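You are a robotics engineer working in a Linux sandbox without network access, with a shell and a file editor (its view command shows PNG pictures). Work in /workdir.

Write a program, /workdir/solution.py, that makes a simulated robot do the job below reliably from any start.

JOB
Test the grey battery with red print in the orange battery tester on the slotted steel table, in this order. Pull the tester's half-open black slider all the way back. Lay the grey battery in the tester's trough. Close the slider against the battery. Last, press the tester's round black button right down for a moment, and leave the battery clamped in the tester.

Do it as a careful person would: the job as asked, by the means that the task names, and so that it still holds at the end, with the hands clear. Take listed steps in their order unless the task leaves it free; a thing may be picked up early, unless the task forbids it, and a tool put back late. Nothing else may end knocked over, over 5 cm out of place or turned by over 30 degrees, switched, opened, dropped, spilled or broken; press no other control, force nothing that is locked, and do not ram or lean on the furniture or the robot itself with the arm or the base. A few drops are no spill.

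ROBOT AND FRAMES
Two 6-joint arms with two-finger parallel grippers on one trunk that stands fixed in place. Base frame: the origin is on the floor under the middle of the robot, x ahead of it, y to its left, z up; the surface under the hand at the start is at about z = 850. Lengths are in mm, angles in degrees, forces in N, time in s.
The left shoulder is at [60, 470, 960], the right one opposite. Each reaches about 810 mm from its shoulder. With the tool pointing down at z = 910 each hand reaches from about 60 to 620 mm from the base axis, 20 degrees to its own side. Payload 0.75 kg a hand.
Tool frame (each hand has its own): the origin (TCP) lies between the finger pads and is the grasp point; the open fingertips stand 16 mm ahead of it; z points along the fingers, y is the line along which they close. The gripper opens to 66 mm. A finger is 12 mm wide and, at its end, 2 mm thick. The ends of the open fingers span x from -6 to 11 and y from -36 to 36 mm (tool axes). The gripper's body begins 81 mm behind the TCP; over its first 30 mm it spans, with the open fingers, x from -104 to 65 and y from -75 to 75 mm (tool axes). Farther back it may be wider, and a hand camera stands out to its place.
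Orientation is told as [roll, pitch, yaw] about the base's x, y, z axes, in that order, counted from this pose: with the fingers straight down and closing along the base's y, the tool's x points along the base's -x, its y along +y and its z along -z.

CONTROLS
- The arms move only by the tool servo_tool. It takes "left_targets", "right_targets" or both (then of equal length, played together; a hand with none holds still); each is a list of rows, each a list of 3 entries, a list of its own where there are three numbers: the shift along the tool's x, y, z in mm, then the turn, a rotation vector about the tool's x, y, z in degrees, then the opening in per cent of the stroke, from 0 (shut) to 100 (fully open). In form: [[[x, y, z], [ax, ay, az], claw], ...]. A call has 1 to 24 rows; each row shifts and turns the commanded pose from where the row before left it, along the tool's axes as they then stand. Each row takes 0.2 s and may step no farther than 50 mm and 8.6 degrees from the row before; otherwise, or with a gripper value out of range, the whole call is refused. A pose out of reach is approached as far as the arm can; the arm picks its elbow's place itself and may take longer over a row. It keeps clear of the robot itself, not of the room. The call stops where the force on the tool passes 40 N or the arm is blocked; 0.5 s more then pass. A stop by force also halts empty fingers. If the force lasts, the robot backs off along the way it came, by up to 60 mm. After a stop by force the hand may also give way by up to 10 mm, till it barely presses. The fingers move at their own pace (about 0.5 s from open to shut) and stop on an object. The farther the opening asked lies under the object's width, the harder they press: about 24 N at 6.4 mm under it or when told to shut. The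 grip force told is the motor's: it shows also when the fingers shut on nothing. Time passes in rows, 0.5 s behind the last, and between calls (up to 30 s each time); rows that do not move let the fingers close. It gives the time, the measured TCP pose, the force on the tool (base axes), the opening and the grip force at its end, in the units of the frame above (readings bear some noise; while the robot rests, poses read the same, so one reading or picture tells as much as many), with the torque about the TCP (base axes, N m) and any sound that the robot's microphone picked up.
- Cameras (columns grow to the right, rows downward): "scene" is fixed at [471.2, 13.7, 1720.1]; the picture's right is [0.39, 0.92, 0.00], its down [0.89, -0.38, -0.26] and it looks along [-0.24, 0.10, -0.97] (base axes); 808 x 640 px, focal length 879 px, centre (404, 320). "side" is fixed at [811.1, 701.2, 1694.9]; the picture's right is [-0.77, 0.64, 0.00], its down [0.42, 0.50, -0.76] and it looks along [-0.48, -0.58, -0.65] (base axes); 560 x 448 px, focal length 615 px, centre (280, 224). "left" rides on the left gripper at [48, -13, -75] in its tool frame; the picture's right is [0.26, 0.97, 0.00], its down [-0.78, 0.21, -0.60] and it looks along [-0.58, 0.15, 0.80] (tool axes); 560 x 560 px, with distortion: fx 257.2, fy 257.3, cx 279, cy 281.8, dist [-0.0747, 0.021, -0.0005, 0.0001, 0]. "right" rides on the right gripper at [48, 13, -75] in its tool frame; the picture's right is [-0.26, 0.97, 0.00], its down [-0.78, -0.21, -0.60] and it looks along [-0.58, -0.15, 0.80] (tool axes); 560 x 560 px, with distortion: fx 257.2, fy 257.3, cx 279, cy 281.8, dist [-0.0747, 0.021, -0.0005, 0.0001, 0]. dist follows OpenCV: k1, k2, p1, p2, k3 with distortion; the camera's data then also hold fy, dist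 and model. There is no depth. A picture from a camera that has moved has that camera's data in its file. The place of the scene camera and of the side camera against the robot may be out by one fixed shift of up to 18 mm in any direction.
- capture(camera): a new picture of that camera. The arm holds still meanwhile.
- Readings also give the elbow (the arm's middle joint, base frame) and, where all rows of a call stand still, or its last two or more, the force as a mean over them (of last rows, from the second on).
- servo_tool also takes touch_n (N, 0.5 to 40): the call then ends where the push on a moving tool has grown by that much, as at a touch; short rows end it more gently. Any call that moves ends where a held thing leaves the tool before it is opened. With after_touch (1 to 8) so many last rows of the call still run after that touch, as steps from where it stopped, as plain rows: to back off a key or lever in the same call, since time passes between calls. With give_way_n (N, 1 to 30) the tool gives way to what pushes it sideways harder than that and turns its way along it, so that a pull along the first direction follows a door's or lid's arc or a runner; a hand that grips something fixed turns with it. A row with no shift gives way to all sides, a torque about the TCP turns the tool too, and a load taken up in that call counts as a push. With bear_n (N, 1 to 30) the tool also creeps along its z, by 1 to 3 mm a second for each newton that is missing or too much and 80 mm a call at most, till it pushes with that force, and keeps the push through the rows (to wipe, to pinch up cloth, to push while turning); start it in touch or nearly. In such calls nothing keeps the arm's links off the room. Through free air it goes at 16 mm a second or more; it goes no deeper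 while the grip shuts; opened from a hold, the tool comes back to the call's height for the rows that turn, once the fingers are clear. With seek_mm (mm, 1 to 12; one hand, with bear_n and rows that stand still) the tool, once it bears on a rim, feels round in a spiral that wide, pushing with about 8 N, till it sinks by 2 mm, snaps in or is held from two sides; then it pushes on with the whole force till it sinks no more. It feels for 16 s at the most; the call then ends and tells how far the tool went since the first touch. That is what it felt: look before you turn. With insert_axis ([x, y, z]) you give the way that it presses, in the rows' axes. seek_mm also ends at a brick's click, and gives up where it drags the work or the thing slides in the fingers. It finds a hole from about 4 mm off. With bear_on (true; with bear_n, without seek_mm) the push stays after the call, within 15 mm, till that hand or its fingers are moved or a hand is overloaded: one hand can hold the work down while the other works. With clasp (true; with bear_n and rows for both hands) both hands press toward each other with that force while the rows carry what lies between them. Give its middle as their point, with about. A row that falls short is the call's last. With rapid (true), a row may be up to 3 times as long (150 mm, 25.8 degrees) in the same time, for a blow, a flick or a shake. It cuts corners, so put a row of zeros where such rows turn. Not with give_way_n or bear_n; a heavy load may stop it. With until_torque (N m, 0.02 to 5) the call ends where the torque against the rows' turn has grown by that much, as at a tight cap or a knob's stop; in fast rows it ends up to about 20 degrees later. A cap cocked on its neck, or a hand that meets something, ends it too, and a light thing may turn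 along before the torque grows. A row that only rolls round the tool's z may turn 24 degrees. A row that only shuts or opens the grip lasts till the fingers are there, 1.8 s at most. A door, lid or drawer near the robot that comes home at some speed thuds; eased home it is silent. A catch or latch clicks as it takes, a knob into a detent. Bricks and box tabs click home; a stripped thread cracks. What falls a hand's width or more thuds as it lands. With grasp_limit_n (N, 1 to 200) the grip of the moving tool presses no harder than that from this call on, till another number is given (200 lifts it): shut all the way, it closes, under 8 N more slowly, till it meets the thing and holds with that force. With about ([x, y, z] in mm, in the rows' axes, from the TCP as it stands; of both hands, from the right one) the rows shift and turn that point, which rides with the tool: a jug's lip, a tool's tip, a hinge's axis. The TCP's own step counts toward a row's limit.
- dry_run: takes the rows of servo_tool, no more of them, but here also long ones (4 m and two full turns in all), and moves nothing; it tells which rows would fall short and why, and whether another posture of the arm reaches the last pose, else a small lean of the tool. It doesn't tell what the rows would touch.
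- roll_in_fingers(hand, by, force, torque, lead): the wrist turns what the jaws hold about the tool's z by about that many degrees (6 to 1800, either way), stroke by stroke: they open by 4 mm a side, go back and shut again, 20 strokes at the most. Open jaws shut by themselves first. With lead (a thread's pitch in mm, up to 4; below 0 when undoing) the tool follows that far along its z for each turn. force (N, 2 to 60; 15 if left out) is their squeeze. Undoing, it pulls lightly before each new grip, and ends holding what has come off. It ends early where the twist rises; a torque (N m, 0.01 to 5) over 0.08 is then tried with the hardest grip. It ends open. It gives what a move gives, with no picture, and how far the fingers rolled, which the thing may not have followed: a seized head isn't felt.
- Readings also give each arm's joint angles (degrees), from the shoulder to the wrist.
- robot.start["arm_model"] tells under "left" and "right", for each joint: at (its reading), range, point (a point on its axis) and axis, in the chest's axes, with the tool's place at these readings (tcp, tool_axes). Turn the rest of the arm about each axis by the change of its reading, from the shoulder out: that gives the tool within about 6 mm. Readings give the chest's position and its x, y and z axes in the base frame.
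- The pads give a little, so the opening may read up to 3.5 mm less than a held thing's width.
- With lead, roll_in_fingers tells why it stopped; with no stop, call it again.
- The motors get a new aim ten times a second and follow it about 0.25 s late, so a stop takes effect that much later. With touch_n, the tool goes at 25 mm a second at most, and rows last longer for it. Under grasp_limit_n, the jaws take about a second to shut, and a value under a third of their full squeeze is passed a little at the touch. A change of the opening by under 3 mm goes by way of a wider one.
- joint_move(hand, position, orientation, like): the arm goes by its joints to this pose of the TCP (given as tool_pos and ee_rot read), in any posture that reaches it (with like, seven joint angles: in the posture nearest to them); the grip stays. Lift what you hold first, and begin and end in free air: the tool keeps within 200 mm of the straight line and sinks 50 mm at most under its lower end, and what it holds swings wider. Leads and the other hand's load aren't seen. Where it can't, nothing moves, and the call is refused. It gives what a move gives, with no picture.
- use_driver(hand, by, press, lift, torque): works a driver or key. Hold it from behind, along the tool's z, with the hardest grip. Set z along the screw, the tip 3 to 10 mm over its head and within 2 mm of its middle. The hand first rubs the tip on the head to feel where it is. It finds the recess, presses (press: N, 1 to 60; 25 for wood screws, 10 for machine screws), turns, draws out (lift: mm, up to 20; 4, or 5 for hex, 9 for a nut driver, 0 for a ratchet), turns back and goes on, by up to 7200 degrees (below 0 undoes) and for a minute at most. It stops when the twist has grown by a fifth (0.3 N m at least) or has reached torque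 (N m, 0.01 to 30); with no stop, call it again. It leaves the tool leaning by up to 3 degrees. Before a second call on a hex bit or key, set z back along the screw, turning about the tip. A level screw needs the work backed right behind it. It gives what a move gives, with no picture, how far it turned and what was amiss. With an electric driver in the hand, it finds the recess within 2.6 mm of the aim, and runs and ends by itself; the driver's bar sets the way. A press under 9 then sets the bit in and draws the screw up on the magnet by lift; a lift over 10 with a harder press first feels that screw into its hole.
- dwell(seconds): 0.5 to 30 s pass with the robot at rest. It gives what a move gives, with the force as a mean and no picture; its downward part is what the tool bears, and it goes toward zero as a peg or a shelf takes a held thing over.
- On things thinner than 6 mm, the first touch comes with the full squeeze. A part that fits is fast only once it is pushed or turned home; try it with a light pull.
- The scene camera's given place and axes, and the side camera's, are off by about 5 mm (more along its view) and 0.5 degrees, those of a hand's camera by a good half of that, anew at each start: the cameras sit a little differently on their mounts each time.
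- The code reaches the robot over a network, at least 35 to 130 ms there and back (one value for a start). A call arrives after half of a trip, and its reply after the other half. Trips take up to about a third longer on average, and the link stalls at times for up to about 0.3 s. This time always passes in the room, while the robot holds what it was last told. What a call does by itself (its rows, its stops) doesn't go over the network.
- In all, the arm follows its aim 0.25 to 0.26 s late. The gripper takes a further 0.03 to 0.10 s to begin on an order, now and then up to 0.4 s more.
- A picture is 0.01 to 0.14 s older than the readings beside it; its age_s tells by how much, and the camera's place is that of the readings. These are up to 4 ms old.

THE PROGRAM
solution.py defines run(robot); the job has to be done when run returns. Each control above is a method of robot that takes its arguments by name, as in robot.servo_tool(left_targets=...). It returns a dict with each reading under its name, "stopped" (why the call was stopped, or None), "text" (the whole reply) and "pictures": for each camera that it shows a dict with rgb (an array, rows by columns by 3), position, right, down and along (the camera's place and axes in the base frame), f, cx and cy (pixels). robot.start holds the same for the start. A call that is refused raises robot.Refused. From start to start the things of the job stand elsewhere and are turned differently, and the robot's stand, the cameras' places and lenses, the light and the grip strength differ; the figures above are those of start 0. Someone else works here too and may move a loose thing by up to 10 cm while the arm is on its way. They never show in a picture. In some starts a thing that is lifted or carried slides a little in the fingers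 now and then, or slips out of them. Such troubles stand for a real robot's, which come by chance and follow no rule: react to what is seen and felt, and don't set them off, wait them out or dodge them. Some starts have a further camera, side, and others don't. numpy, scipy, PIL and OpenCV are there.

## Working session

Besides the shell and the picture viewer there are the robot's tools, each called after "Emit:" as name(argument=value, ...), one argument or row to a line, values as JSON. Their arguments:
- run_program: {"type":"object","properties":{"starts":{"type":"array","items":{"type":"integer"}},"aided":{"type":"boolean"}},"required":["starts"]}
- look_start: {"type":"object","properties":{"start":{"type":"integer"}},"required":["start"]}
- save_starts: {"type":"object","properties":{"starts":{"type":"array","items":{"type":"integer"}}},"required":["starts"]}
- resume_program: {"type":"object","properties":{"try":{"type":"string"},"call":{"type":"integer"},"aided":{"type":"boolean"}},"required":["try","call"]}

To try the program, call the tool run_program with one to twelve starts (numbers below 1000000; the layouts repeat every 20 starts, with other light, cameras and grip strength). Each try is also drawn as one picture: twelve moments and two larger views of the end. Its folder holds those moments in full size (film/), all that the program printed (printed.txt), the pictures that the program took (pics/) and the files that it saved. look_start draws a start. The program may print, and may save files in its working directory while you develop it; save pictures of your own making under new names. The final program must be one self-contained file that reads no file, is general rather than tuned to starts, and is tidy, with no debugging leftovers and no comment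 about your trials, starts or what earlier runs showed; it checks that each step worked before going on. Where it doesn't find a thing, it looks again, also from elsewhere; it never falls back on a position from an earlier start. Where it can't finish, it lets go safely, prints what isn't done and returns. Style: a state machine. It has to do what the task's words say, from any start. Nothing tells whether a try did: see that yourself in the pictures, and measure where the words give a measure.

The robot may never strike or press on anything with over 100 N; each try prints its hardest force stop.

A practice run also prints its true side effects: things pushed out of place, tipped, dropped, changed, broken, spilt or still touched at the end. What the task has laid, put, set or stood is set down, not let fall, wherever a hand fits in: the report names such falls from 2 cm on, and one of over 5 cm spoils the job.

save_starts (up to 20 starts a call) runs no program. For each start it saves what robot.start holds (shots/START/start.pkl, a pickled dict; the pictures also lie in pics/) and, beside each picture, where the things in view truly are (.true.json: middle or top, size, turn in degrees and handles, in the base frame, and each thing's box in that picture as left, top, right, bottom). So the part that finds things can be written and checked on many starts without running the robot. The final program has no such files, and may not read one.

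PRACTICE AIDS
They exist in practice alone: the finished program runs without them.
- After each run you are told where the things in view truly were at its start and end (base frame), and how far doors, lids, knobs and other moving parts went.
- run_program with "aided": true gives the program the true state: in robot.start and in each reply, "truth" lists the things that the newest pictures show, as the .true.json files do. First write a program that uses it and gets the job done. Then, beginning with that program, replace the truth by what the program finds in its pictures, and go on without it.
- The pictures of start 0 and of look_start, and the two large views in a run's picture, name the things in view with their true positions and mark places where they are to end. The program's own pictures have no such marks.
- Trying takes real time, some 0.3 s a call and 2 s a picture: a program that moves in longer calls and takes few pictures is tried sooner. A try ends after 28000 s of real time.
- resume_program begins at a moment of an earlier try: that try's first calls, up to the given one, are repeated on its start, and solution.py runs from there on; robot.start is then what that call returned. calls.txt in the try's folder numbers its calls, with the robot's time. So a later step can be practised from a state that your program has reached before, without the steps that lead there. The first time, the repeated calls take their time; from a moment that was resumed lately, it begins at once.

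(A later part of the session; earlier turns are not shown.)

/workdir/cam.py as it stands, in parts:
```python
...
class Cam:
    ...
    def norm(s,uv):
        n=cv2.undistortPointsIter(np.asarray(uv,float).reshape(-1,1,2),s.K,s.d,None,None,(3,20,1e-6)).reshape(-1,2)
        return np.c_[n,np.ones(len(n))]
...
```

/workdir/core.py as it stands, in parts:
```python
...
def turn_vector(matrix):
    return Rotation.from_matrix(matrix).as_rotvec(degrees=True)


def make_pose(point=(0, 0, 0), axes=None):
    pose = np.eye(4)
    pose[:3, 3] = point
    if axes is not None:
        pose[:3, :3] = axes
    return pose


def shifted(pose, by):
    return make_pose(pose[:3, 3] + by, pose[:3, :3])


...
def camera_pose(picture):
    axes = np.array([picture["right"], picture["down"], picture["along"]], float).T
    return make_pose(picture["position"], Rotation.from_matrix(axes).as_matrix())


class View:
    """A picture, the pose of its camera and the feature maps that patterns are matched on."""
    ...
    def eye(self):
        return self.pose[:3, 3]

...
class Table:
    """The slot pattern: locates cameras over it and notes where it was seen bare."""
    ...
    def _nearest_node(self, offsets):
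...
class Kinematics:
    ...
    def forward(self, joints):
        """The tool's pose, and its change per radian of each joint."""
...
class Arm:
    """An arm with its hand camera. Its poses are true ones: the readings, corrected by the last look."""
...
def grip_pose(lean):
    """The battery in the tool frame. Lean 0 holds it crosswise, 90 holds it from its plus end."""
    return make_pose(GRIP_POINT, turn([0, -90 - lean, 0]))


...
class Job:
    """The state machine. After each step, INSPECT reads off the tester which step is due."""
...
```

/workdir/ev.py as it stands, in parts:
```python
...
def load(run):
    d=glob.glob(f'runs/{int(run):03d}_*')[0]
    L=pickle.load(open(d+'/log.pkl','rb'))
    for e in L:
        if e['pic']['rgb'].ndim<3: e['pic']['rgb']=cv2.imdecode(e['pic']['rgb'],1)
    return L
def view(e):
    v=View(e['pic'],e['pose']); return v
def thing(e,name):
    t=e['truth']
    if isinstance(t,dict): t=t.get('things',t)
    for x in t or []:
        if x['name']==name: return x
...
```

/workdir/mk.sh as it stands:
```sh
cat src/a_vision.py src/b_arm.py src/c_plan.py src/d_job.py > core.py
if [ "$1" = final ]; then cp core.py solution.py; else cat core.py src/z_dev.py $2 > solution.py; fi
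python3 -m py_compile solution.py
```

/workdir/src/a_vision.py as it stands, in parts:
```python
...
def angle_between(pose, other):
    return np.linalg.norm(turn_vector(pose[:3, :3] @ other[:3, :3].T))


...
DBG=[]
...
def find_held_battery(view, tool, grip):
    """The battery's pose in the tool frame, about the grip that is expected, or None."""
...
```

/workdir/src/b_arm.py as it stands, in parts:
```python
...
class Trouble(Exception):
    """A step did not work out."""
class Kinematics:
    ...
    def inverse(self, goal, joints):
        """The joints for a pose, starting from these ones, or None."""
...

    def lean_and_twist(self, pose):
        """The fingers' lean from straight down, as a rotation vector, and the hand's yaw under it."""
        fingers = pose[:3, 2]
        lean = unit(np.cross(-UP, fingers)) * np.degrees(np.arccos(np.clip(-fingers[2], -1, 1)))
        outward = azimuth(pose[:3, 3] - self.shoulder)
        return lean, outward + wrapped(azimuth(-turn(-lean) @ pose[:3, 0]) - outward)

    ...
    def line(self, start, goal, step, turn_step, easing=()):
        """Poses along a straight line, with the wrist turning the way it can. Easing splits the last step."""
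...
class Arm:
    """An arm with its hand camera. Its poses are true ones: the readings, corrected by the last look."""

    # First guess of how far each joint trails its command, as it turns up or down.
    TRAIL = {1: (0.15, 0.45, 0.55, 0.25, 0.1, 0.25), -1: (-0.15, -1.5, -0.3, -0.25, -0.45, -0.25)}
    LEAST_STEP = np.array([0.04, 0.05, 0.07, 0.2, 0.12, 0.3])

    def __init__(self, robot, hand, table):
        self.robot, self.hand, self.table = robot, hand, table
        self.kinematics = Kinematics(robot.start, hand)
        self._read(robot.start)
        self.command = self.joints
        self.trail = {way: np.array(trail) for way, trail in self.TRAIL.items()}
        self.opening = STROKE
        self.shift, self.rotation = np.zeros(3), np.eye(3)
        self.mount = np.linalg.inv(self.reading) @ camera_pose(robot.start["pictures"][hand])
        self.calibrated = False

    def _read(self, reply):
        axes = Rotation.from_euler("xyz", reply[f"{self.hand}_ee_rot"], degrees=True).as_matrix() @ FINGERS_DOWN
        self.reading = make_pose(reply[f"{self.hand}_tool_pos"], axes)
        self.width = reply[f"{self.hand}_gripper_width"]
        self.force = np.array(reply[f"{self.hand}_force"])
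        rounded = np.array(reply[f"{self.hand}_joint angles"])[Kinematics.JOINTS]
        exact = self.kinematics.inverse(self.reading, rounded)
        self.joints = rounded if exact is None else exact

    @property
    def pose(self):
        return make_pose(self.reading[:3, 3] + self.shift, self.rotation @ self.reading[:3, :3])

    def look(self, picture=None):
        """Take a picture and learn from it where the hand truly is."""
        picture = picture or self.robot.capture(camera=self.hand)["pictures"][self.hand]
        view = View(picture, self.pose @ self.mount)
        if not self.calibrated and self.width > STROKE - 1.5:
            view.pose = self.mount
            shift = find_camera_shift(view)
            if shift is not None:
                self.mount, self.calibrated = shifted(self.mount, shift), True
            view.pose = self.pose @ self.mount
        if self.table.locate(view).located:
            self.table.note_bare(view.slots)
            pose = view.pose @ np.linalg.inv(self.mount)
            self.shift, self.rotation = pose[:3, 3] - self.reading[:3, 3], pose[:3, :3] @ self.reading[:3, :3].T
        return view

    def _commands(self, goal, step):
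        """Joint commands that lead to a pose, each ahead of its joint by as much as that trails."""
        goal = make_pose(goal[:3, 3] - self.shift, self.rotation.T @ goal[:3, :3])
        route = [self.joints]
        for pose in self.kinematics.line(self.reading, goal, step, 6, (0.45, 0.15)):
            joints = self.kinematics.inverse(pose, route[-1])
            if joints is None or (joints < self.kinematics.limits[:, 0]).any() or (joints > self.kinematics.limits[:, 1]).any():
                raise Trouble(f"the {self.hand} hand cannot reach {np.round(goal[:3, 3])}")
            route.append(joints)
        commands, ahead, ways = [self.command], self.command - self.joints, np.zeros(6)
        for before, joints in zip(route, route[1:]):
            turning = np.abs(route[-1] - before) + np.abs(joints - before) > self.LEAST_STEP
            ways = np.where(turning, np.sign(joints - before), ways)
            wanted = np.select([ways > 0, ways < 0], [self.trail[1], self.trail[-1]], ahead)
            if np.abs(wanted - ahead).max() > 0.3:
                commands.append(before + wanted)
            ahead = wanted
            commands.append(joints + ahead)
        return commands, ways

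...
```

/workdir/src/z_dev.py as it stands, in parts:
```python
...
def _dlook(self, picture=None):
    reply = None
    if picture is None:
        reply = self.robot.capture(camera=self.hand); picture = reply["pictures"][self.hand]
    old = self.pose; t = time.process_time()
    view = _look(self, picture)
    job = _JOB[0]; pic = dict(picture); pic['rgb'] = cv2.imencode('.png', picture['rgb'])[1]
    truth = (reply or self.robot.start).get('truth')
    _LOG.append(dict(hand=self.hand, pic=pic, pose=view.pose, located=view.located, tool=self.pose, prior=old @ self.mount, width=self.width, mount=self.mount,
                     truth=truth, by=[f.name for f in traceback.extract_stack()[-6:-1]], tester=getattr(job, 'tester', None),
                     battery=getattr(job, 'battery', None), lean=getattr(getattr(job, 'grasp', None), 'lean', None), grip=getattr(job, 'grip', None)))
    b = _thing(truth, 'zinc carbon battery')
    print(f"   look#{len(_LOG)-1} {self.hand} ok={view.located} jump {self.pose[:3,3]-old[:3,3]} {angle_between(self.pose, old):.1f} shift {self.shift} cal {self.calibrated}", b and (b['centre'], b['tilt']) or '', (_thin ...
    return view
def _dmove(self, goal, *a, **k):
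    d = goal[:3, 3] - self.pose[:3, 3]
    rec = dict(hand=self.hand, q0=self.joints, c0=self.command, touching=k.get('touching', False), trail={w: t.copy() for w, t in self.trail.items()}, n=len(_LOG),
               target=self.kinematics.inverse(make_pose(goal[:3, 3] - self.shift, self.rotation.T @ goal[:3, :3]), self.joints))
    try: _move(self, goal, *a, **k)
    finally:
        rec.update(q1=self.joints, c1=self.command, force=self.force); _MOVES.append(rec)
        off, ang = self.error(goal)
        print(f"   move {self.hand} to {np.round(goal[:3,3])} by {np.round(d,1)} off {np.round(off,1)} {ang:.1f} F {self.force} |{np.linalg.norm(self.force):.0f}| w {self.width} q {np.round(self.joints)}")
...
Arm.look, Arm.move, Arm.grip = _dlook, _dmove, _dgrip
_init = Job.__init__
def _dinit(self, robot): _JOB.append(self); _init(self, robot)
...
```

```bash
cd /workdir && cat > t10.py <<'E'
# replay: how well is the camera's place predicted, with and without a filter on joint offsets
import sys,glob,pickle,numpy as np
from core import *
np.set_printoptions(suppress=True, linewidth=200, precision=1)
def seqs(pats):
  for pat in pats:
    for d in sorted(glob.glob(f'runs/{pat}*')):
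        s=int(d.split('start')[1].split('_')[0])
        st=pickle.load(open(f'shots/{s%20}/start.pkl','rb'))
        L=pickle.load(open(d+'/log.pkl','rb')); M=pickle.load(open(d+'/moves.pkl','rb'))
        table=Table(View(st['pictures']['scene'],camera_pose(st['pictures']['scene'])))
        class R: start=st
        for hand in ('left','right'):
            arm=Arm(R,hand,table); m0=arm.mount; q=arm.joints; out=[]
            for i,e in enumerate(L):
                if e['hand']!=hand or not e['located']: continue
                mv=[m for m in M if m['hand']==hand and m['n']<=i]
                if mv: q=mv[-1]['q1']
                out.append((i,q,e['tool'],e['mount']))
            yield d[5:],hand,arm,out,table
if __name__=='__main__':
  S=list(seqs(['007','008']))
  def run(sig,drift,meas,verbose=False):
    base=[];filt=[]
    for name,hand,arm,out,table in S:
        K=arm.kinematics; b=[];f=[]
        x=np.zeros(6); P=np.diag(np.array(sig,float)**2); prev=None
        for i,q,tool,mount in out:
            cam=tool@mount
            rd=K.forward(q)[0]
            if prev is not None:
                pq,ptool,prd=prev
                p0=make_pose(rd[:3,3]+ptool[:3,3]-prd[:3,3],ptool[:3,:3]@prd[:3,:3].T@rd[:3,:3])@mount
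                # filter: prediction relative to last look
                a,Ja=K.forward(pq+x); c,Jc=K.forward(q+x)
                p1=make_pose(c[:3,3]+ptool[:3,3]-a[:3,3],ptool[:3,:3]@a[:3,:3].T@c[:3,:3])@mount
                e0=cam[:2,3]-p0[:2,3]; e1=cam[:2,3]-p1[:2,3]
                slip=table._nearest_node(e1); 
                if np.linalg.norm(slip)>1 and verbose: print('slip',name,hand,i,e0,e1)
                tool=shifted(tool,np.r_[-slip,0]); e0-=slip; e1-=slip
                if np.abs(q-pq).max()>8: b.append(np.linalg.norm(e0)); f.append(np.linalg.norm(e1))
                # update
                H=np.vstack([Jc[:2]-Ja[:2]])*np.pi/180; z=(tool[:2,3]-c[:2,3])-(ptool[:2,3]-a[:2,3]); Rm=[meas[0]]*2
                P=P+np.eye(6)*(drift*np.abs(q-pq).max()/50)**2
            else:
                c,Jc=K.forward(q+x); H=np.zeros((0,6)); z=np.zeros(0); Rm=[]
            H=np.vstack([H,Jc[2:3]*np.pi/180,Jc[3:]/K.hand]); z=np.r_[z,tool[2,3]-c[2,3],turn_vector(tool[:3,:3]@c[:3,:3].T)]
            Rm=np.diag(np.r_[Rm,meas[1],[meas[2]]*3]**2)
            G=P@H.T@np.linalg.inv(H@P@H.T+Rm); x=x+G@z; P=P-G@H@P
            prev=(q,tool,rd)
        base+=b;filt+=f
        if verbose and b: print(name,hand,'base',np.array(b).round(0).astype(int),'\n    filt',np.array(f).round(0).astype(int),x)
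    b,f=np.array(base),np.array(filt)
    print(sig,drift,meas,'base rms %.2f max %.1f >5: %d'%(np.sqrt((b**2).mean()),b.max(),(b>5).sum()),'filt rms %.2f max %.1f >5: %d'%(np.sqrt((f**2).mean()),f.max(),(f>5).sum()),len(b))
  run([2]*6,0.3,(1.5,3,0.7),True)
  for sig in ([2]*6,[.7,.7,1,2.5,2.5,2.5],[1,1,1,2,2,2]):
    for drift in (0,0.15,0.3):
      for meas in ((1.5,3,.7),(1,5,1),(1,2,.5)): run(sig,drift,meas)
E
python3 t10.py
```

```text
007_start0 left base [0 0 0 0 0 0 1 0] 
    filt [2 1 0 0 0 0 1 0] [ 0.   0.1  0.2 -0.4 -0.6  1.5]
007_start0 right base [1 1 1 0 2 2 1 4 4 4 1 3 2 2 2 2 1 2 5 1 0 2 2] 
    filt [1 0 1 1 1 1 1 1 0 0 0 1 0 0 1 0 1 0 1 1 1 1 1] [-0.7  0.1 -0.3  2.8  0.6  1.2]
007_start3 left base [1 1 1 1 0 1 1 0] 
    filt [1 1 0 0 1 0 0 0] [-0.4  0.   0.   1.4 -1.2  0.9]
007_start3 right base [1 1 1 0 0 2 2 1 1 1 0 1 1 1 0 1 1 1 0 0 0 0 0 1 1] 
    filt [1 1 1 0 1 2 2 0 1 0 0 1 1 0 0 1 0 1 1 0 0 0 1 1 2] [-0.1  0.4 -0.4 -0.  -0.4 -0.2]
007_start6 left base [1 2] 
    filt [1 1] [-0.2 -0.3  0.5  1.2 -1.   0. ]
007_start6 right base [2 1 1 1 1 1 1 1 1 0 1 1 1 1 1 3 2 2 1 1 1 2 1 1 1 1] 
    filt [2 1 1 1 0 0 1 1 1 0 0 0 0 0 0 0 0 0 0 0 1 0 0 0 1 1] [ 0.6  0.2  0.  -2.6 -0.7  4.4]
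007_start7 left base [3 2] 
    filt [3 1] [ 0.5 -0.4  0.6  0.6  3.2 -2.3]
007_start7 right base [0 1 1 2 1 3 4 3 1 5 4 3 1 1 4 2 2 2 1] 
    filt [2 2 1 1 1 1 0 0 0 1 0 1 0 0 1 0 0 1 2] [ 1.3  0.2 -0.2 -3.5 -1.4  6.3]
008_start1 left base [0 0 1 1 0 0 1 0 3 1] 
    filt [4 2 2 1 0 0 0 0 1 1] [ 0.  -0.1  0.   0.1 -2.4  6.1]
slip 008_start1 right 25 [ 2.9 -5.1] [ 10.1 -11. ]
slip 008_start1 right 26 [ 12.5 -17.6] [ 20.2 -21.6]
slip 008_start1 right 27 [ 22.8 -20.3] [ 20.5 -20.7]
slip 008_start1 right 28 [ 19.7 -20.3] [ 20.2 -20.7]
slip 008_start1 right 29 [ 19.3 -19.8] [ 20.6 -20.5]
slip 008_start1 right 30 [ 20.4 -20.5] [ 20.4 -20.6]
slip 008_start1 right 31 [ 15.6 -15.3] [  9.9 -11. ]
slip 008_start1 right 32 [ 13.9 -14.8] [ 10.6 -10.5]
slip 008_start1 right 33 [ 11.5 -14.2] [  9.8 -10.1]
slip 008_start1 right 34 [ 10.4 -14. ] [  9.6 -10.2]
slip 008_start1 right 35 [11.3 -9.3] [ 11.1 -10. ]
slip 008_start1 right 36 [10.3 -8.7] [10.1 -9.6]
slip 008_start1 right 37 [10.3 -8.7] [10.2 -9.7]
slip 008_start1 right 38 [ 9.8 -9.2] [  9.8 -10.3]
slip 008_start1 right 39 [ 10.5 -11.7] [ 10.6 -10.5]
slip 008_start1 right 40 [ 10.1 -11.6] [ 10.3 -10.7]
slip 008_start1 right 41 [ 10.  -11.7] [ 10.  -10.9]
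slip 008_start1 right 42 [  9.4 -11.1] [  9.4 -10.5]
slip 008_start1 right 43 [ 3.6 -8.8] [ 10.1 -10.9]
slip 008_start1 right 44 [ 10.1 -10.6] [ 10.4 -10.2]
slip 008_start1 right 45 [  8.6 -10.2] [ 10.  -10.5]
008_start1 right base [3 4 4 2 5 4 3 7 9 8 2 1 7 6 4 4 2 2 2 1 1 1 1 1 7 9 2 1 6 3] 
    filt [1 1 1 1 2 2 0 1 1 1 0 0 1 0 0 1 1 1 1 0 0 0 1 1 1 1 1 1 2 2] [ 1.9  0.5 -0.1 -6.8 -0.6 -3.2]
008_start10 left base [3 2 2 1 1 1 2 2 0 1 1 1 1 2 2] 
    filt [2 1 2 1 0 1 0 1 0 1 1 1 0 0 1] [ 0.4 -0.1 -0.2  3.   1.3 -2.6]
008_start10 right base [2 2 2 0 1 1 2 0 0 1 1 1 0 0 1 1 1 2 1 1 1 1 2 2 0 1 1] 
    filt [2 1 1 0 1 2 1 1 1 0 1 1 0 0 0 1 1 1 1 0 1 1 0 0 0 1 1] [-0.4 -0.1  0.5 -1.3 -0.2 -4.3]
008_start11 left base [1 1 1 0 1 0 1 0 1 0 1] 
    filt [1 1 1 1 1 0 1 1 1 0 1] [ 0.1  0.1  0.  -0.7 -1.4 -0.5]
008_start11 right base [1 1 1 1 1 2 1 2 3 3 2 1 1 2 2 2 0 1 1 2] 
    filt [1 1 1 0 1 1 1 0 1 1 1 1 0 1 0 1 0 1 1 1] [-0.5 -0.   0.2  0.9  0.5  1.2]
008_start12 left base [1 1 1 2 1 0 1 1 2 3] 
    filt [1 1 1 0 1 0 1 0 0 0] [ 0.9  0.3 -0.1 -2.9 -0.1 -0.2]
008_start12 right base [1 2 2 1 1 2 1 2 2 2 2 0 3 2 2 1 2 3 1 0 1 2] 
    filt [1 1 1 0 0 1 1 1 1 1 1 0 1 0 1 1 0 1 1 0 1 1] [ 0.4  0.   0.3 -1.3 -0.6 -2.6]
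008_start2 left base [3 2 1 3 1 1 2 0 0 5] 
    filt [1 1 1 0 0 1 0 0 1 0] [-1.4 -0.5  0.5  5.2 -0.5  1.1]
008_start2 right base [1 1 1 0 1 1 1 2 2 2 0 1 2 1 1 1 2 0 1 1 1] 
    filt [0 0 1 0 2 1 0 1 1 1 0 0 0 0 1 0 0 0 0 1 1] [-0.1  0.2 -0.1  0.  -1.4  1.9]
008_start5 left base [1 1 1 0 0 1 0 1 2] 
    filt [1 1 0 0 0 0 0 0 0] [-0.4 -0.1  0.2  1.4  0.2  0.4]
008_start5 right base [1 1 1 0 1 1 1 1 1 1 0 1 0 1 0 0 0 1 0 1 1 1] 
    filt [0 0 1 0 2 1 1 1 1 0 0 1 0 1 0 0 0 0 0 0 1 1] [-0.   0.4 -0.3 -0.2 -0.3  2.1]
008_start8 left base [2 1] 
    filt [2 0] [-0.5 -0.3  0.3  2.6  0.1 -1.1]
008_start8 right base [1 1 1 1 1 2 3 2 1 2 2 2 1 1 1 1 1 1 1] 
    filt [1 2 2 0 0 0 1 1 0 1 1 1 0 0 0 0 0 2 2] [ 0.3  0.2 -0.  -0.6 -1.2  3.8]
008_start9 left base [1 1 0 1 0 1 1 1] 
    filt [3 1 0 0 0 1 0 1] [-0.1  0.2 -0.3  0.1 -2.1  3.1]
008_start9 right base [1 1 2 1 2 1 2 5 6 5 5 5 5 2 1 1 2 1 1 1 1] 
    filt [1 1 1 0 1 2 1 1 0 1 1 1 0 1 0 0 0 0 0 1 1] [ 0.5  0.3 -0.2 -1.9 -3.7 -1. ]
[2, 2, 2, 2, 2, 2] 0.3 (1.5, 3, 0.7) base rms 2.02 max 9.0 >5: 13 filt rms 0.89 max 4.4 >5: 0 370
[2, 2, 2, 2, 2, 2] 0 (1.5, 3, 0.7) base rms 2.02 max 9.0 >5: 13 filt rms 0.89 max 4.4 >5: 0 370
[2, 2, 2, 2, 2, 2] 0 (1, 5, 1) base rms 2.02 max 9.0 >5: 13 filt rms 0.86 max 4.2 >5: 0 370
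[2, 2, 2, 2, 2, 2] 0 (1, 2, 0.5) base rms 2.02 max 9.0 >5: 13 filt rms 0.87 max 4.5 >5: 0 370
[2, 2, 2, 2, 2, 2] 0.15 (1.5, 3, 0.7) base rms 2.02 max 9.0 >5: 13 filt rms 0.89 max 4.4 >5: 0 370
[2, 2, 2, 2, 2, 2] 0.15 (1, 5, 1) base rms 2.02 max 9.0 >5: 13 filt rms 0.86 max 4.2 >5: 0 370
[2, 2, 2, 2, 2, 2] 0.15 (1, 2, 0.5) base rms 2.02 max 9.0 >5: 13 filt rms 0.87 max 4.5 >5: 0 370
[2, 2, 2, 2, 2, 2] 0.3 (1.5, 3, 0.7) base rms 2.02 max 9.0 >5: 13 filt rms 0.89 max 4.4 >5: 0 370
[2, 2, 2, 2, 2, 2] 0.3 (1, 5, 1) base rms 2.02 max 9.0 >5: 13 filt rms 0.86 max 4.2 >5: 0 370
[2, 2, 2, 2, 2, 2] 0.3 (1, 2, 0.5) base rms 2.02 max 9.0 >5: 13 filt rms 0.88 max 4.5 >5: 0 370
[0.7, 0.7, 1, 2.5, 2.5, 2.5] 0 (1.5, 3, 0.7) base rms 2.02 max 9.0 >5: 13 filt rms 0.82 max 3.2 >5: 0 370
[0.7, 0.7, 1, 2.5, 2.5, 2.5] 0 (1, 5, 1) base rms 2.02 max 9.0 >5: 13 filt rms 0.79 max 3.0 >5: 0 370
[0.7, 0.7, 1, 2.5, 2.5, 2.5] 0 (1, 2, 0.5) base rms 2.02 max 9.0 >5: 13 filt rms 0.79 max 2.8 >5: 0 370
[0.7, 0.7, 1, 2.5, 2.5, 2.5] 0.15 (1.5, 3, 0.7) base rms 2.02 max 9.0 >5: 13 filt rms 0.81 max 3.2 >5: 0 370
[0.7, 0.7, 1, 2.5, 2.5, 2.5] 0.15 (1, 5, 1) base rms 2.02 max 9.0 >5: 13 filt rms 0.78 max 3.0 >5: 0 370
[0.7, 0.7, 1, 2.5, 2.5, 2.5] 0.15 (1, 2, 0.5) base rms 2.02 max 9.0 >5: 13 filt rms 0.79 max 2.8 >5: 0 370
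[0.7, 0.7, 1, 2.5, 2.5, 2.5] 0.3 (1.5, 3, 0.7) base rms 2.02 max 9.0 >5: 13 filt rms 0.81 max 3.1 >5: 0 370
[0.7, 0.7, 1, 2.5, 2.5, 2.5] 0.3 (1, 5, 1) base rms 2.02 max 9.0 >5: 13 filt rms 0.78 max 2.9 >5: 0 370
[0.7, 0.7, 1, 2.5, 2.5, 2.5] 0.3 (1, 2, 0.5) base rms 2.02 max 9.0 >5: 13 filt rms 0.79 max 2.8 >5: 0 370
[1, 1, 1, 2, 2, 2] 0 (1.5, 3, 0.7) base rms 2.02 max 9.0 >5: 13 filt rms 0.81 max 2.4 >5: 0 370
[1, 1, 1, 2, 2, 2] 0 (1, 5, 1) base rms 2.02 max 9.0 >5: 13 filt rms 0.79 max 2.3 >5: 0 370
[1, 1, 1, 2, 2, 2] 0 (1, 2, 0.5) base rms 2.02 max 9.0 >5: 13 filt rms 0.79 max 2.2 >5: 0 370
[1, 1, 1, 2, 2, 2] 0.15 (1.5, 3, 0.7) base rms 2.02 max 9.0 >5: 13 filt rms 0.81 max 2.4 >5: 0 370
[1, 1, 1, 2, 2, 2] 0.15 (1, 5, 1) base rms 2.02 max 9.0 >5: 13 filt rms 0.78 max 2.3 >5: 0 370
[1, 1, 1, 2, 2, 2] 0.15 (1, 2, 0.5) base rms 2.02 max 9.0 >5: 13 filt rms 0.79 max 2.2 >5: 0 370
[1, 1, 1, 2, 2, 2] 0.3 (1.5, 3, 0.7) base rms 2.02 max 9.0 >5: 13 filt rms 0.81 max 2.4 >5: 0 370
[1, 1, 1, 2, 2, 2] 0.3 (1, 5, 1) base rms 2.02 max 9.0 >5: 13 filt rms 0.78 max 2.3 >5: 0 370
[1, 1, 1, 2, 2, 2] 0.3 (1, 2, 0.5) base rms 2.02 max 9.0 >5: 13 filt rms 0.80 max 2.2 >5: 0 370
```

```bash
cd /workdir && cp -r src src_v2 && python3 - <<'E'
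import re
p='src/b_arm.py'; s=open(p).read()
s=s.replace('''    """An arm with its hand camera. Its poses are true ones: the readings, corrected by the last look."""
''','''    """An arm with its hand camera. Its poses are true ones: the readings, corrected by what the looks showed."""
''')
s=s.replace('''    LEAST_STEP = np.array([0.04, 0.05, 0.07, 0.2, 0.12, 0.3])
''','''    LEAST_STEP = np.array([0.04, 0.05, 0.07, 0.2, 0.12, 0.3])
    # How far the six joints, and the slots along x and y, may be from where they are taken to be.
    OFFSET_SPREAD = np.array([1, 1, 1, 2, 2, 2, 10, 10.0])
    LOOK_SPREAD = np.array([1, 1, 4, 0.8, 0.8, 0.8])
''')
s=s.replace('''        self.shift, self.rotation = np.zeros(3), np.eye(3)
        self.mount = np.linalg.inv(self.reading) @ camera_pose(robot.start["pictures"][hand])
''','''        self.offsets, self.certainty = np.zeros(8), np.diag(self.OFFSET_SPREAD ** -2)
        self.shift, self.rotation = np.zeros(3), np.eye(3)      # what the offsets left unexplained at the last look
        self.mount = np.linalg.inv(self.pose) @ camera_pose(robot.start["pictures"][hand])
''')
s=s.replace('''        self.reading = make_pose(reply[f"{self.hand}_tool_pos"], axes)
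        self.width''','''        self.width''')
s=s.replace('''        exact = self.kinematics.inverse(self.reading, rounded)
''','''        exact = self.kinematics.inverse(make_pose(reply[f"{self.hand}_tool_pos"], axes), rounded)
''')
s=s.replace('''    @property
    def pose(self):
        return make_pose(self.reading[:3, 3] + self.shift, self.rotation @ self.reading[:3, :3])
''','''    @property
    def reckoned(self):
        return self.kinematics.forward(self.joints + self.offsets[:6])[0]

    @property
    def pose(self):
        reckoned = self.reckoned
        return make_pose(reckoned[:3, 3] + self.shift, self.rotation @ reckoned[:3, :3])

    def _learn(self, pose):
        """Refine the joints' offsets by recursive least squares, from a true pose of the hand."""
        reckoned, jacobian = self.kinematics.forward(self.joints + self.offsets[:6])
        effect = np.c_[np.vstack([np.radians(jacobian[:3]), jacobian[3:] / self.kinematics.hand]), np.eye(6, 2)]
        miss = np.r_[pose[:3, 3] - reckoned[:3, 3], turn_vector(pose[:3, :3] @ reckoned[:3, :3].T)]
        miss[:2] -= self.offsets[6:]
        weighted = effect.T / self.LOOK_SPREAD ** 2
        self.certainty += weighted @ effect
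        self.offsets += np.linalg.solve(self.certainty, weighted @ miss)
        reckoned = self.reckoned
        self.shift, self.rotation = pose[:3, 3] - reckoned[:3, 3], pose[:3, :3] @ reckoned[:3, :3].T
''')
s=s.replace('''            pose = view.pose @ np.linalg.inv(self.mount)
            self.shift, self.rotation = pose[:3, 3] - self.reading[:3, 3], pose[:3, :3] @ self.reading[:3, :3].T
''','''            self._learn(view.pose @ np.linalg.inv(self.mount))
''')
s=s.replace('''        route = [self.joints]
        for pose in self.kinematics.line(self.reading, goal, step, 6, (0.45, 0.15)):
            joints = self.kinematics.inverse(pose, route[-1])
            if joints is None or (joints < self.kinematics.limits[:, 0]).any() or (joints > self.kinematics.limits[:, 1]).any():
                raise Trouble(f"the {self.hand} hand cannot reach {np.round(goal[:3, 3])}")
            route.append(joints)
''','''        offsets, route = self.offsets[:6], [self.joints]
        for pose in self.kinematics.line(self.reckoned, goal, step, 6, (0.45, 0.15)):
            joints = self.kinematics.inverse(pose, route[-1] + offsets)
            if joints is None or not self.kinematics.allows(joints - offsets):
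                raise Trouble(f"the {self.hand} hand cannot reach {np.round(goal[:3, 3])}")
            route.append(joints - offsets)
''')
s=s.replace('''    def lean_and_twist(self, pose):''','''    def allows(self, joints):
        return ((self.limits[:, 0] < joints) & (joints < self.limits[:, 1])).all()

    def lean_and_twist(self, pose):''')
s=s.replace('''        self.force = np.array(reply[f"{self.hand}_force"])
''','')
open(p,'w').write(s)
p='src/z_dev.py'; s=open(p).read()
s=s.replace('''target=self.kinematics.inverse(make_pose(goal[:3, 3] - self.shift, self.rotation.T @ goal[:3, :3]), self.joints))''','''offsets=self.offsets.copy())''')
s=s.replace('''shift {self.shift} cal''','''shift {self.shift} offs {self.offsets} cal''')
s=s.replace('''_init = Job.__init__''','''_read = Arm._read
def _dread(self, reply):
    _read(self, reply); self.force = np.array(reply[f"{self.hand}_force"])
Arm._read = _dread
_init = Job.__init__''')
open(p,'w').write(s)
E
grep -n "reading\b" src/*.py; sh mk.sh; cat > t11.py <<'E'
from t10 import *
S=list(seqs(['007','008'])); E=[]; Z=[];A=[]
for name,hand,arm,out,table in S:
    es=[];pq=None
    for i,q,tool,mount in out:
        arm.joints=q
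        e=(tool@mount)[:3,3]-(arm.pose@mount)[:3,3]
        if pq is not None:
            slip=table._nearest_node(e[:2]); e[:2]-=slip; tool=shifted(tool,np.r_[-slip,0])
            if np.abs(q-pq).max()>8: es.append(np.linalg.norm(e[:2])); Z.append(e[2]); A.append(angle_between(tool,arm.pose))
        arm._learn(tool); pq=q
    print(name,hand,'%.1f'%max(es),arm.offsets,arm.shift); E+=es
print(np.sqrt(np.mean(np.square(E))),max(E),np.std(Z),np.abs(Z).max(),np.mean(A),max(A))
E
python3 t11.py
```

```text
007_start0 left 1.1 [ 0.1  0.   0.2 -0.4 -0.5  1.6 -0.7  0.9] [-0.5  0.3 -0.1]
007_start0 right 1.3 [-0.6 -0.2  0.   2.5  0.6  1.5  3.1  0.8] [ 3.7  1.8 -0.4]
007_start3 left 0.9 [-0.4  0.  -0.   1.3 -1.1  0.9 -1.9  1.9] [-1.8  1.5 -0.6]
007_start3 right 1.7 [-0.2  0.8 -1.  -0.1 -0.3 -0.3 -4.5  1.5] [-4.1  3.1 -0.7]
007_start6 left 1.5 [-0.3 -0.1  0.2  1.2 -0.8 -0.  -0.6  0.4] [-0.7 -0.3 -0.9]
007_start6 right 1.4 [  0.6   0.4  -0.3  -2.5  -0.6   4.4 -14.1  -6.9] [-13.2  -5.1  -0.3]
007_start7 left 1.7 [ 0.1 -0.   0.2  0.6  3.3 -2.6  5.8 -8.6] [ 5.8 -9.  -0.1]
007_start7 right 1.9 [  1.4  -0.3   0.4  -3.7  -1.5   6.6 -11.4  -5.1] [-10.4  -3.2   0.1]
008_start1 left 1.4 [ 0.2 -0.3  0.3 -0.1 -2.3  6.4 -3.5  7.5] [-3.3  7.   0.2]
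008_start1 right 2.2 [ 1.8  0.7 -0.3 -6.6 -0.4 -3.3 -2.6 -5.5] [-2.  -3.8 -0. ]
008_start10 left 1.6 [ 0.2 -0.1 -0.3  2.9  1.5 -2.7  7.5 -4.2] [ 7.7 -3.9 -1.3]
008_start10 right 1.6 [-0.7  0.1  0.1 -1.4  0.1 -4.4 -4.   6.2] [-2.8  7.1 -0.6]
008_start11 left 1.0 [ 0.3  0.1 -0.  -0.7 -1.1 -0.4 -0.8  0.7] [-0.7 -0.1 -0.2]
008_start11 right 1.2 [-0.4 -0.1  0.5  1.1  0.3  1.1  5.3  2.4] [6.1 4.  0.8]
008_start12 left 1.0 [ 1.   0.3 -0.2 -2.9 -0.  -0.2  0.4 -0.2] [ 0.4 -0.7  0. ]
008_start12 right 1.2 [ 0.4 -0.2  0.5 -1.4 -0.5 -2.5  1.5  6.3] [ 2.5  7.1 -0. ]
008_start2 left 1.6 [-1.3 -0.5  0.5  5.2 -0.4  1.2  1.  -1. ] [ 1.1 -1.5 -0. ]
008_start2 right 1.5 [-0.1  0.3 -0.2 -0.  -1.3  1.9 -7.8 -3.9] [-6.9 -2.5 -0.3]
008_start5 left 0.9 [-0.3 -0.1  0.2  1.4  0.2  0.5  1.2 -0.6] [ 1.3 -1.1  0. ]
008_start5 right 1.8 [-0.1  0.5 -0.6 -0.3 -0.3  2.2 -5.6 -0.9] [-5.   0.6 -0.3]
008_start8 left 1.5 [-0.5 -0.2  0.2  2.5  0.2 -1.1  1.5 -2.1] [ 1.3 -2.3 -0.8]
008_start8 right 1.8 [ 0.4 -0.1  0.3 -0.8 -1.5  4.  -5.8 -5.2] [-5.  -4.   0.7]
008_start9 left 1.6 [ 0.1  0.1 -0.2  0.  -2.   3.3 -3.2  5.7] [-3.2  5.4 -0.7]
008_start9 right 1.6 [  0.4   0.3  -0.3  -2.   -3.5  -0.9 -10.2 -10.6] [-9.7 -9.6 -0.6]
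0.7803173901435942 2.1509349405977845 0.4603624024894278 1.4759503923744433 0.13930499400910826 0.5315244590429646
```

```bash
cd /workdir && cat > t12.py <<'E'
import glob,pickle,sys
from ev import *
for pat in sys.argv[1:]:
  for d in sorted(glob.glob(f'runs/{pat}*')):
    L=pickle.load(open(d+'/log.pkl','rb'))
    for i,e in enumerate(L):
        if e['grip'] is None or not 21<e['width']<31: continue
        if not ({'hover','stand_down','lay'}&set(e['by'])) or 'cruise' in e['by']: continue
        e['pic']['rgb']=cv2.imdecode(e['pic']['rgb'],1)
        v=view(e); g=grip_pose(e['lean']); core.DBG.clear()
        r=find_held_battery(v,e['tool'],g)
        b=thing(e,'zinc carbon battery'); t=thing(e,'battery tester') 
        out='None'
        if r is not None:
            x=np.linalg.inv(g)@r; out=f"{x[:3,3]} sw {turn_vector(x[:3,:3])[1]:.0f}"
            if b: 
                w=e['tool']@r; out+=f" err {w[:3,3]-np.array(b['centre'])} tilt {np.degrees(np.arccos(w[2,2])):.0f}/{b['tilt']}"
        print(d[5:],i,e['lean'],out,core.DBG[-1].round(2))
E
python3 t12.py 008 | cut -c1-150 | sed 's/  */ /g'
```

```text
008_start1 17 75 [ 0.82 0. -0.34] sw -1 err [ 0.87 8.22 -1.6 ] tilt 1/1 [1.07 0.47 0.02 0.01 0. 0.86]
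008_start1 18 75 [ 0.78 0. -1.48] sw 0 err [ 1.98 7.71 -1.54] tilt 1/1 [1.05 0.44 0.01 0.02 0. 0.87]
008_start1 19 75 [ 0.72 0. -1.03] sw -0 err [ 1.79 7.84 -0.7 ] tilt 1/1 [1.07 0.48 0.02 0.03 0. 0.86]
008_start1 20 75 [ 0.63 0. -1.13] sw -0 err [ 1.49 7.39 -1.6 ] tilt 0/0 [1.11 0.5 0.02 0.03 0. 0.88]
008_start1 34 35 [ 4.9 0. -1.25] sw 2 err [ 11.13 -21.96 -4.83] tilt 77/75 [1.29 0.64 0.01 0.02 0.01 0.91]
008_start1 38 35 None [0.87 0.3 0. 0.02 0.01 0.8 ]
008_start1 42 35 [ 4.57 -0. -1.32] sw 3 err [ 11.66 -22.51 -4.8 ] tilt 78/75 [1.29 0.63 0.01 0.02 0.01 0.92]
008_start1 43 35 [ 3.47 -0. -1.18] sw 1 err [ 11.97 -21.34 -2.83] tilt 90/89 [1.38 0.8 0.02 0.09 0.08 0.88]
008_start1 44 35 [ 4.35 0. -0.42] sw -2 err [ 11.8 -22.1 -3.74] tilt 85/87 [1.37 0.78 0.03 0.08 0.06 0.9 ]
008_start1 45 35 [ 4.06 -0. -1.16] sw 1 err [ 11.52 -21.77 -3.74] tilt 89/88 [1.37 0.8 0.02 0.13 0.15 0.91]
008_start10 16 90 [ 0.18 0. -9.18] sw -1 err [ -1.81 -12.46 -2.97] tilt 0/1 [1.06 0.42 0.04 0.02 0. 0.96]
008_start10 17 90 [ 0.2 -0. -9.25] sw -1 err [ -2.36 -12.4 -3.75] tilt 0/2 [1.09 0.44 0.04 0.04 0. 0.97]
008_start10 18 90 [ 0. 0. -9.25] sw 0 err [ -2.15 -12.39 -3.26] tilt 1/2 [1.1 0.43 0.04 0.02 0. 0.96]
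008_start10 19 90 [ 0.2 0. -9.25] sw -1 err [ -2.1 -12.19 -2.67] tilt 1/1 [1.15 0.51 0.05 0.04 0. 0.97]
008_start10 35 90 [-0.1 -0. -1.6] sw 0 err [ -1.29 -11.66 -1.34] tilt 0/0 [1.15 0.48 0.03 0.02 0. 0.94]
008_start10 36 90 [ 0.22 0. -1.44] sw -1 err [ -2.74 -11.23 -1.1 ] tilt 1/1 [1.13 0.46 0.03 0.03 0. 0.94]
008_start10 37 90 [-0.1 0. -1.6] sw 0 err [ -2.4 -11.18 -1.15] tilt 0/1 [1.18 0.5 0.02 0.02 0. 0.95]
008_start10 38 90 [ 0.3 0. -2.19] sw -0 err [ -2.88 -12.12 -1.85] tilt 0/0 [1.2 0.55 0.05 0.03 0. 0.94]
008_start10 57 35 [4.7 0. 2.26] sw 4 err [ 2.35 -0.89 -3.31] tilt 79/77 [1.26 0.62 0.01 0.01 0.02 0.89]
008_start10 58 35 [5.41 0. 3.34] sw -2 err [ 3.97 -2.08 -3.53] tilt 89/92 [1.34 0.74 0.03 0.05 0.01 0.88]
008_start10 59 35 [5.4 0. 3.31] sw -2 err [ 3.91 -1.32 -3.09] tilt 90/93 [1.34 0.75 0.03 0.03 0.06 0.88]
008_start10 60 35 [5.43 0. 3.16] sw -1 err [ 3.8 -1.48 -3.72] tilt 90/93 [1.35 0.75 0.04 0.05 0.04 0.89]
008_start10 61 35 [5.36 0. 3.22] sw -1 err [ 3.16 -1.94 -3.62] tilt 88/91 [1.35 0.75 0.04 0.04 0.13 0.91]
008_start11 18 75 [ 0.55 0. -1.2 ] sw 1 err [ 2.88 0.53 -2.66] tilt 2/1 [1.25 0.61 0.02 0.03 0. 0.9 ]
008_start11 20 75 [ 0.77 -0. -1.63] sw 1 err [ 2.95 1.06 -2.74] tilt 0/1 [1.19 0.56 0.02 0.01 0. 0.89]
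008_start11 21 75 [ 0.67 0. -1.7 ] sw 2 err [ 3.03 0.87 -3.5 ] tilt 0/1 [1.19 0.55 0.02 0.01 0.01 0.89]
008_start11 22 75 [ 0.55 -0. -1.37] sw 1 err [ 2.86 0.98 -2.46] tilt 0/1 [1.21 0.57 0.02 0.01 0. 0.89]
008_start11 36 35 [ 2.25 0. -0.82] sw 3 err [ 2.74 3.79 -3.07] tilt 79/76 [1.19 0.54 0.01 0.01 0.01 0.88]
008_start11 37 35 [ 2. 0. -0.52] sw 1 err [ 1.9 3. -2.65] tilt 89/88 [1.31 0.71 0.01 0.07 0.01 0.88]
008_start11 38 35 [ 2. -0. -0.52] sw 1 err [ 2.04 3.38 -2.55] tilt 89/88 [1.31 0.7 0.01 0.07 0.03 0.89]
008_start11 39 35 [ 2. 0. -0.52] sw 1 err [ 2.6 3.1 -2.66] tilt 90/89 [1.34 0.72 0.01 0.09 0.04 0.89]
008_start11 40 35 [ 2.37 -0. -0.6 ] sw 2 err [ 2.14 3.2 -2.63] tilt 91/89 [1.34 0.74 0.02 0.11 0.04 0.89]
008_start12 19 90 None [1.12 0.55 0.04 0.04 0. 0.82]
008_start12 20 90 None [1.12 0.54 0.05 0.05 0. 0.83]
008_start12 21 90 None [1.12 0.54 0.05 0.04 0. 0.84]
008_start12 22 90 None [1.13 0.55 0.05 0.03 0. 0.84]
008_start12 35 35 [2.65 0. 1.14] sw 1 err [ 0.94 3.59 -2.8 ] tilt 77/76 [1.23 0.57 0.01 0.01 0. 0.9 ]
008_start12 36 35 [ 2.06 -0. 1.32] sw -0 err [ 0.67 3.73 -1.71] tilt 91/91 [1.34 0.72 0.01 0.05 0.01 0.89]
008_start12 37 35 [1.58 0. 1.12] sw 1 err [ 0.74 4.42 -1.38] tilt 91/91 [1.34 0.71 0.01 0.05 0.02 0.89]
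008_start12 38 35 [ 2.3 -0. 1.27] sw 0 err [ 0.29 4.3 -2.01] tilt 90/90 [1.33 0.72 0.03 0.07 0.06 0.88]
008_start12 39 35 [2.48 0. 1.59] sw -1 err [ 0.82 3.89 -2.06] tilt 89/90 [1.31 0.72 0.04 0.04 0.16 0.89]
008_start2 16 75 [ 1.27 0. -1.49] sw -1 err [-1.67 -5.92 -1.77] tilt 0/1 [1.15 0.5 0.02 0.03 0. 0.92]
008_start2 17 75 [ 1.03 0. -1.39] sw -0 err [-1.82 -5.51 -1.59] tilt 1/1 [1.2 0.54 0.02 0.02 0. 0.91]
008_start2 18 75 [ 1.27 0. -1.55] sw -1 err [-1.01 -6.42 -1.93] tilt 1/1 [1.19 0.55 0.03 0.03 0. 0.92]
008_start2 19 75 [ 1.15 -0. -1.49] sw -0 err [-1.06 -5.82 -1.6 ] tilt 1/1 [1.21 0.55 0.03 0.02 0. 0.93]
008_start2 31 35 [ 4.13 0. -0.92] sw 2 err [-2.51 -4.79 -3.59] tilt 77/74 [1.38 0.72 0.02 0.03 0.01 0.92]
008_start2 32 35 [4.65 0. 0.02] sw -2 err [-2. -5.27 -4.25] tilt 88/90 [1.47 0.85 0.03 0.05 0.03 0.91]
008_start2 33 35 [ 4.5 0. -0.05] sw -2 err [-2.85 -4.98 -3.74] tilt 90/91 [1.47 0.84 0.03 0.07 0.02 0.91]
008_start2 34 35 [ 4.85 -0. -0.2 ] sw -0 err [-2.77 -4.41 -4.12] tilt 92/93 [1.51 0.85 0.02 0.05 0.03 0.94]
008_start5 15 90 [-1.22 0. -1.61] sw 0 err [-1.6 -2.57 -2.03] tilt 1/0 [1.2 0.59 0.04 0.04 0. 0.92]
008_start5 16 90 [-1.22 0. -1.61] sw 0 err [-1.19 -1.64 -2.47] tilt 1/0 [1.21 0.59 0.05 0.04 0. 0.92]
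008_start5 17 90 [-1.22 -0. -1.61] sw 0 err [-1.2 -2.09 -2.01] tilt 0/0 [1.24 0.61 0.05 0.04 0. 0.92]
008_start5 18 90 [-1.08 0. -1.87] sw 0 err [-1.4 -2.08 -2.04] tilt 0/0 [1.27 0.63 0.05 0.04 0. 0.93]
008_start5 31 35 [ 4. 0. -0.75] sw 3 err [-1.94 -0.87 -3.17] tilt 78/75 [1.24 0.58 0.01 0.01 0.01 0.9 ]
008_start5 32 35 [ 3.26 -0. -0.25] sw -0 err [-1.37 -1.62 -2.15] tilt 87/87 [1.33 0.72 0.02 0.04 0.03 0.89]
008_start5 33 35 [ 3.08 0. -0.58] sw 2 err [-1.95 -0.09 -1.46] tilt 92/90 [1.37 0.72 0.01 0.05 0.01 0.91]
008_start5 34 35 [ 3.08 0. -0.52] sw 1 err [-1.96 -0.62 -1.66] tilt 96/94 [1.38 0.76 0.03 0.07 0.07 0.91]
008_start5 35 35 [ 3.66 0. -0.35] sw 1 err [-2.08 -0.82 -2.49] tilt 95/94 [1.39 0.76 0.02 0.07 0.07 0.92]
008_start8 19 35 [ 4.57 0. -0. ] sw 1 err [-3.63 -5.84 -4.89] tilt 75/74 [1.25 0.57 0.02 0.01 0.02 0.94]
008_start8 20 35 [3.98 0. 0.41] sw -2 err [-3.62 -5.17 -4.83] tilt 88/89 [1.44 0.81 0.02 0.05 0.05 0.92]
008_start8 21 35 [ 4.15 -0. 0.52] sw -2 err [-3.3 -4.79 -4.54] tilt 88/90 [1.43 0.79 0.02 0.06 0.04 0.93]
008_start8 22 35 [4.08 0. 0.41] sw -2 err [-3.46 -5.24 -4.48] tilt 86/87 [1.4 0.76 0.02 0.07 0.08 0.93]
008_start8 23 35 [4.2 0. 0.34] sw -1 err [-3.69 -5.3 -5.04] tilt 87/88 [1.42 0.77 0.03 0.07 0.04 0.94]
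008_start9 16 75 [ 2.2 -0. -14.41] sw 2 err [ 4.88 6.07 -3.51] tilt 3/2 [1.24 0.59 0.03 0.02 0. 0.96]
008_start9 17 75 [ 2.42 0. -14.66] sw 2 err [ 4.77 5.72 -3.3 ] tilt 1/1 [1.26 0.62 0.03 0.03 0.01 0.95]
008_start9 18 75 [ 3.61 0. -19.59] sw 3 err [ 5.63 5. -5.39] tilt 1/1 [1.3 0.66 0.04 0.03 0.02 0.96]
008_start9 19 75 [ 4.21 0. -20.49] sw 3 err [ 6.31 3.87 -6.1 ] tilt 1/2 [1.29 0.67 0.05 0.04 0.02 0.96]
008_start9 20 75 [ 4.23 0. -20.66] sw 4 err [ 5.5 3.5 -6.88] tilt 1/2 [1.29 0.66 0.05 0.03 0.02 0.96]
008_start9 21 75 [ 4.33 0. -20.82] sw 4 err [ 5.54 4.26 -6.98] tilt 1/2 [1.29 0.66 0.05 0.03 0.02 0.96]
008_start9 34 35 [ 2.45 -0. -2.19] sw 2 err [ 3.79 -12.88 -1.93] tilt 76/74 [1.15 0.53 0. 0.01 0.01 0.87]
008_start9 35 35 [ 1.53 0. -2.43] sw 3 err [ 3.66 -12.31 -1.11] tilt 93/90 [1.31 0.73 0.02 0.04 0.07 0.88]
008_start9 36 35 [ 3.51 0. -1.66] sw -0 err [ 3.76 -12.51 -3.63] tilt 92/92 [1.3 0.74 0.04 0.06 0.09 0.87]
008_start9 37 35 [ 4.31 0. -1.58] sw -1 err [ 3.33 -12.69 -3.42] tilt 92/92 [1.32 0.74 0.02 0.1 0.06 0.89]
```

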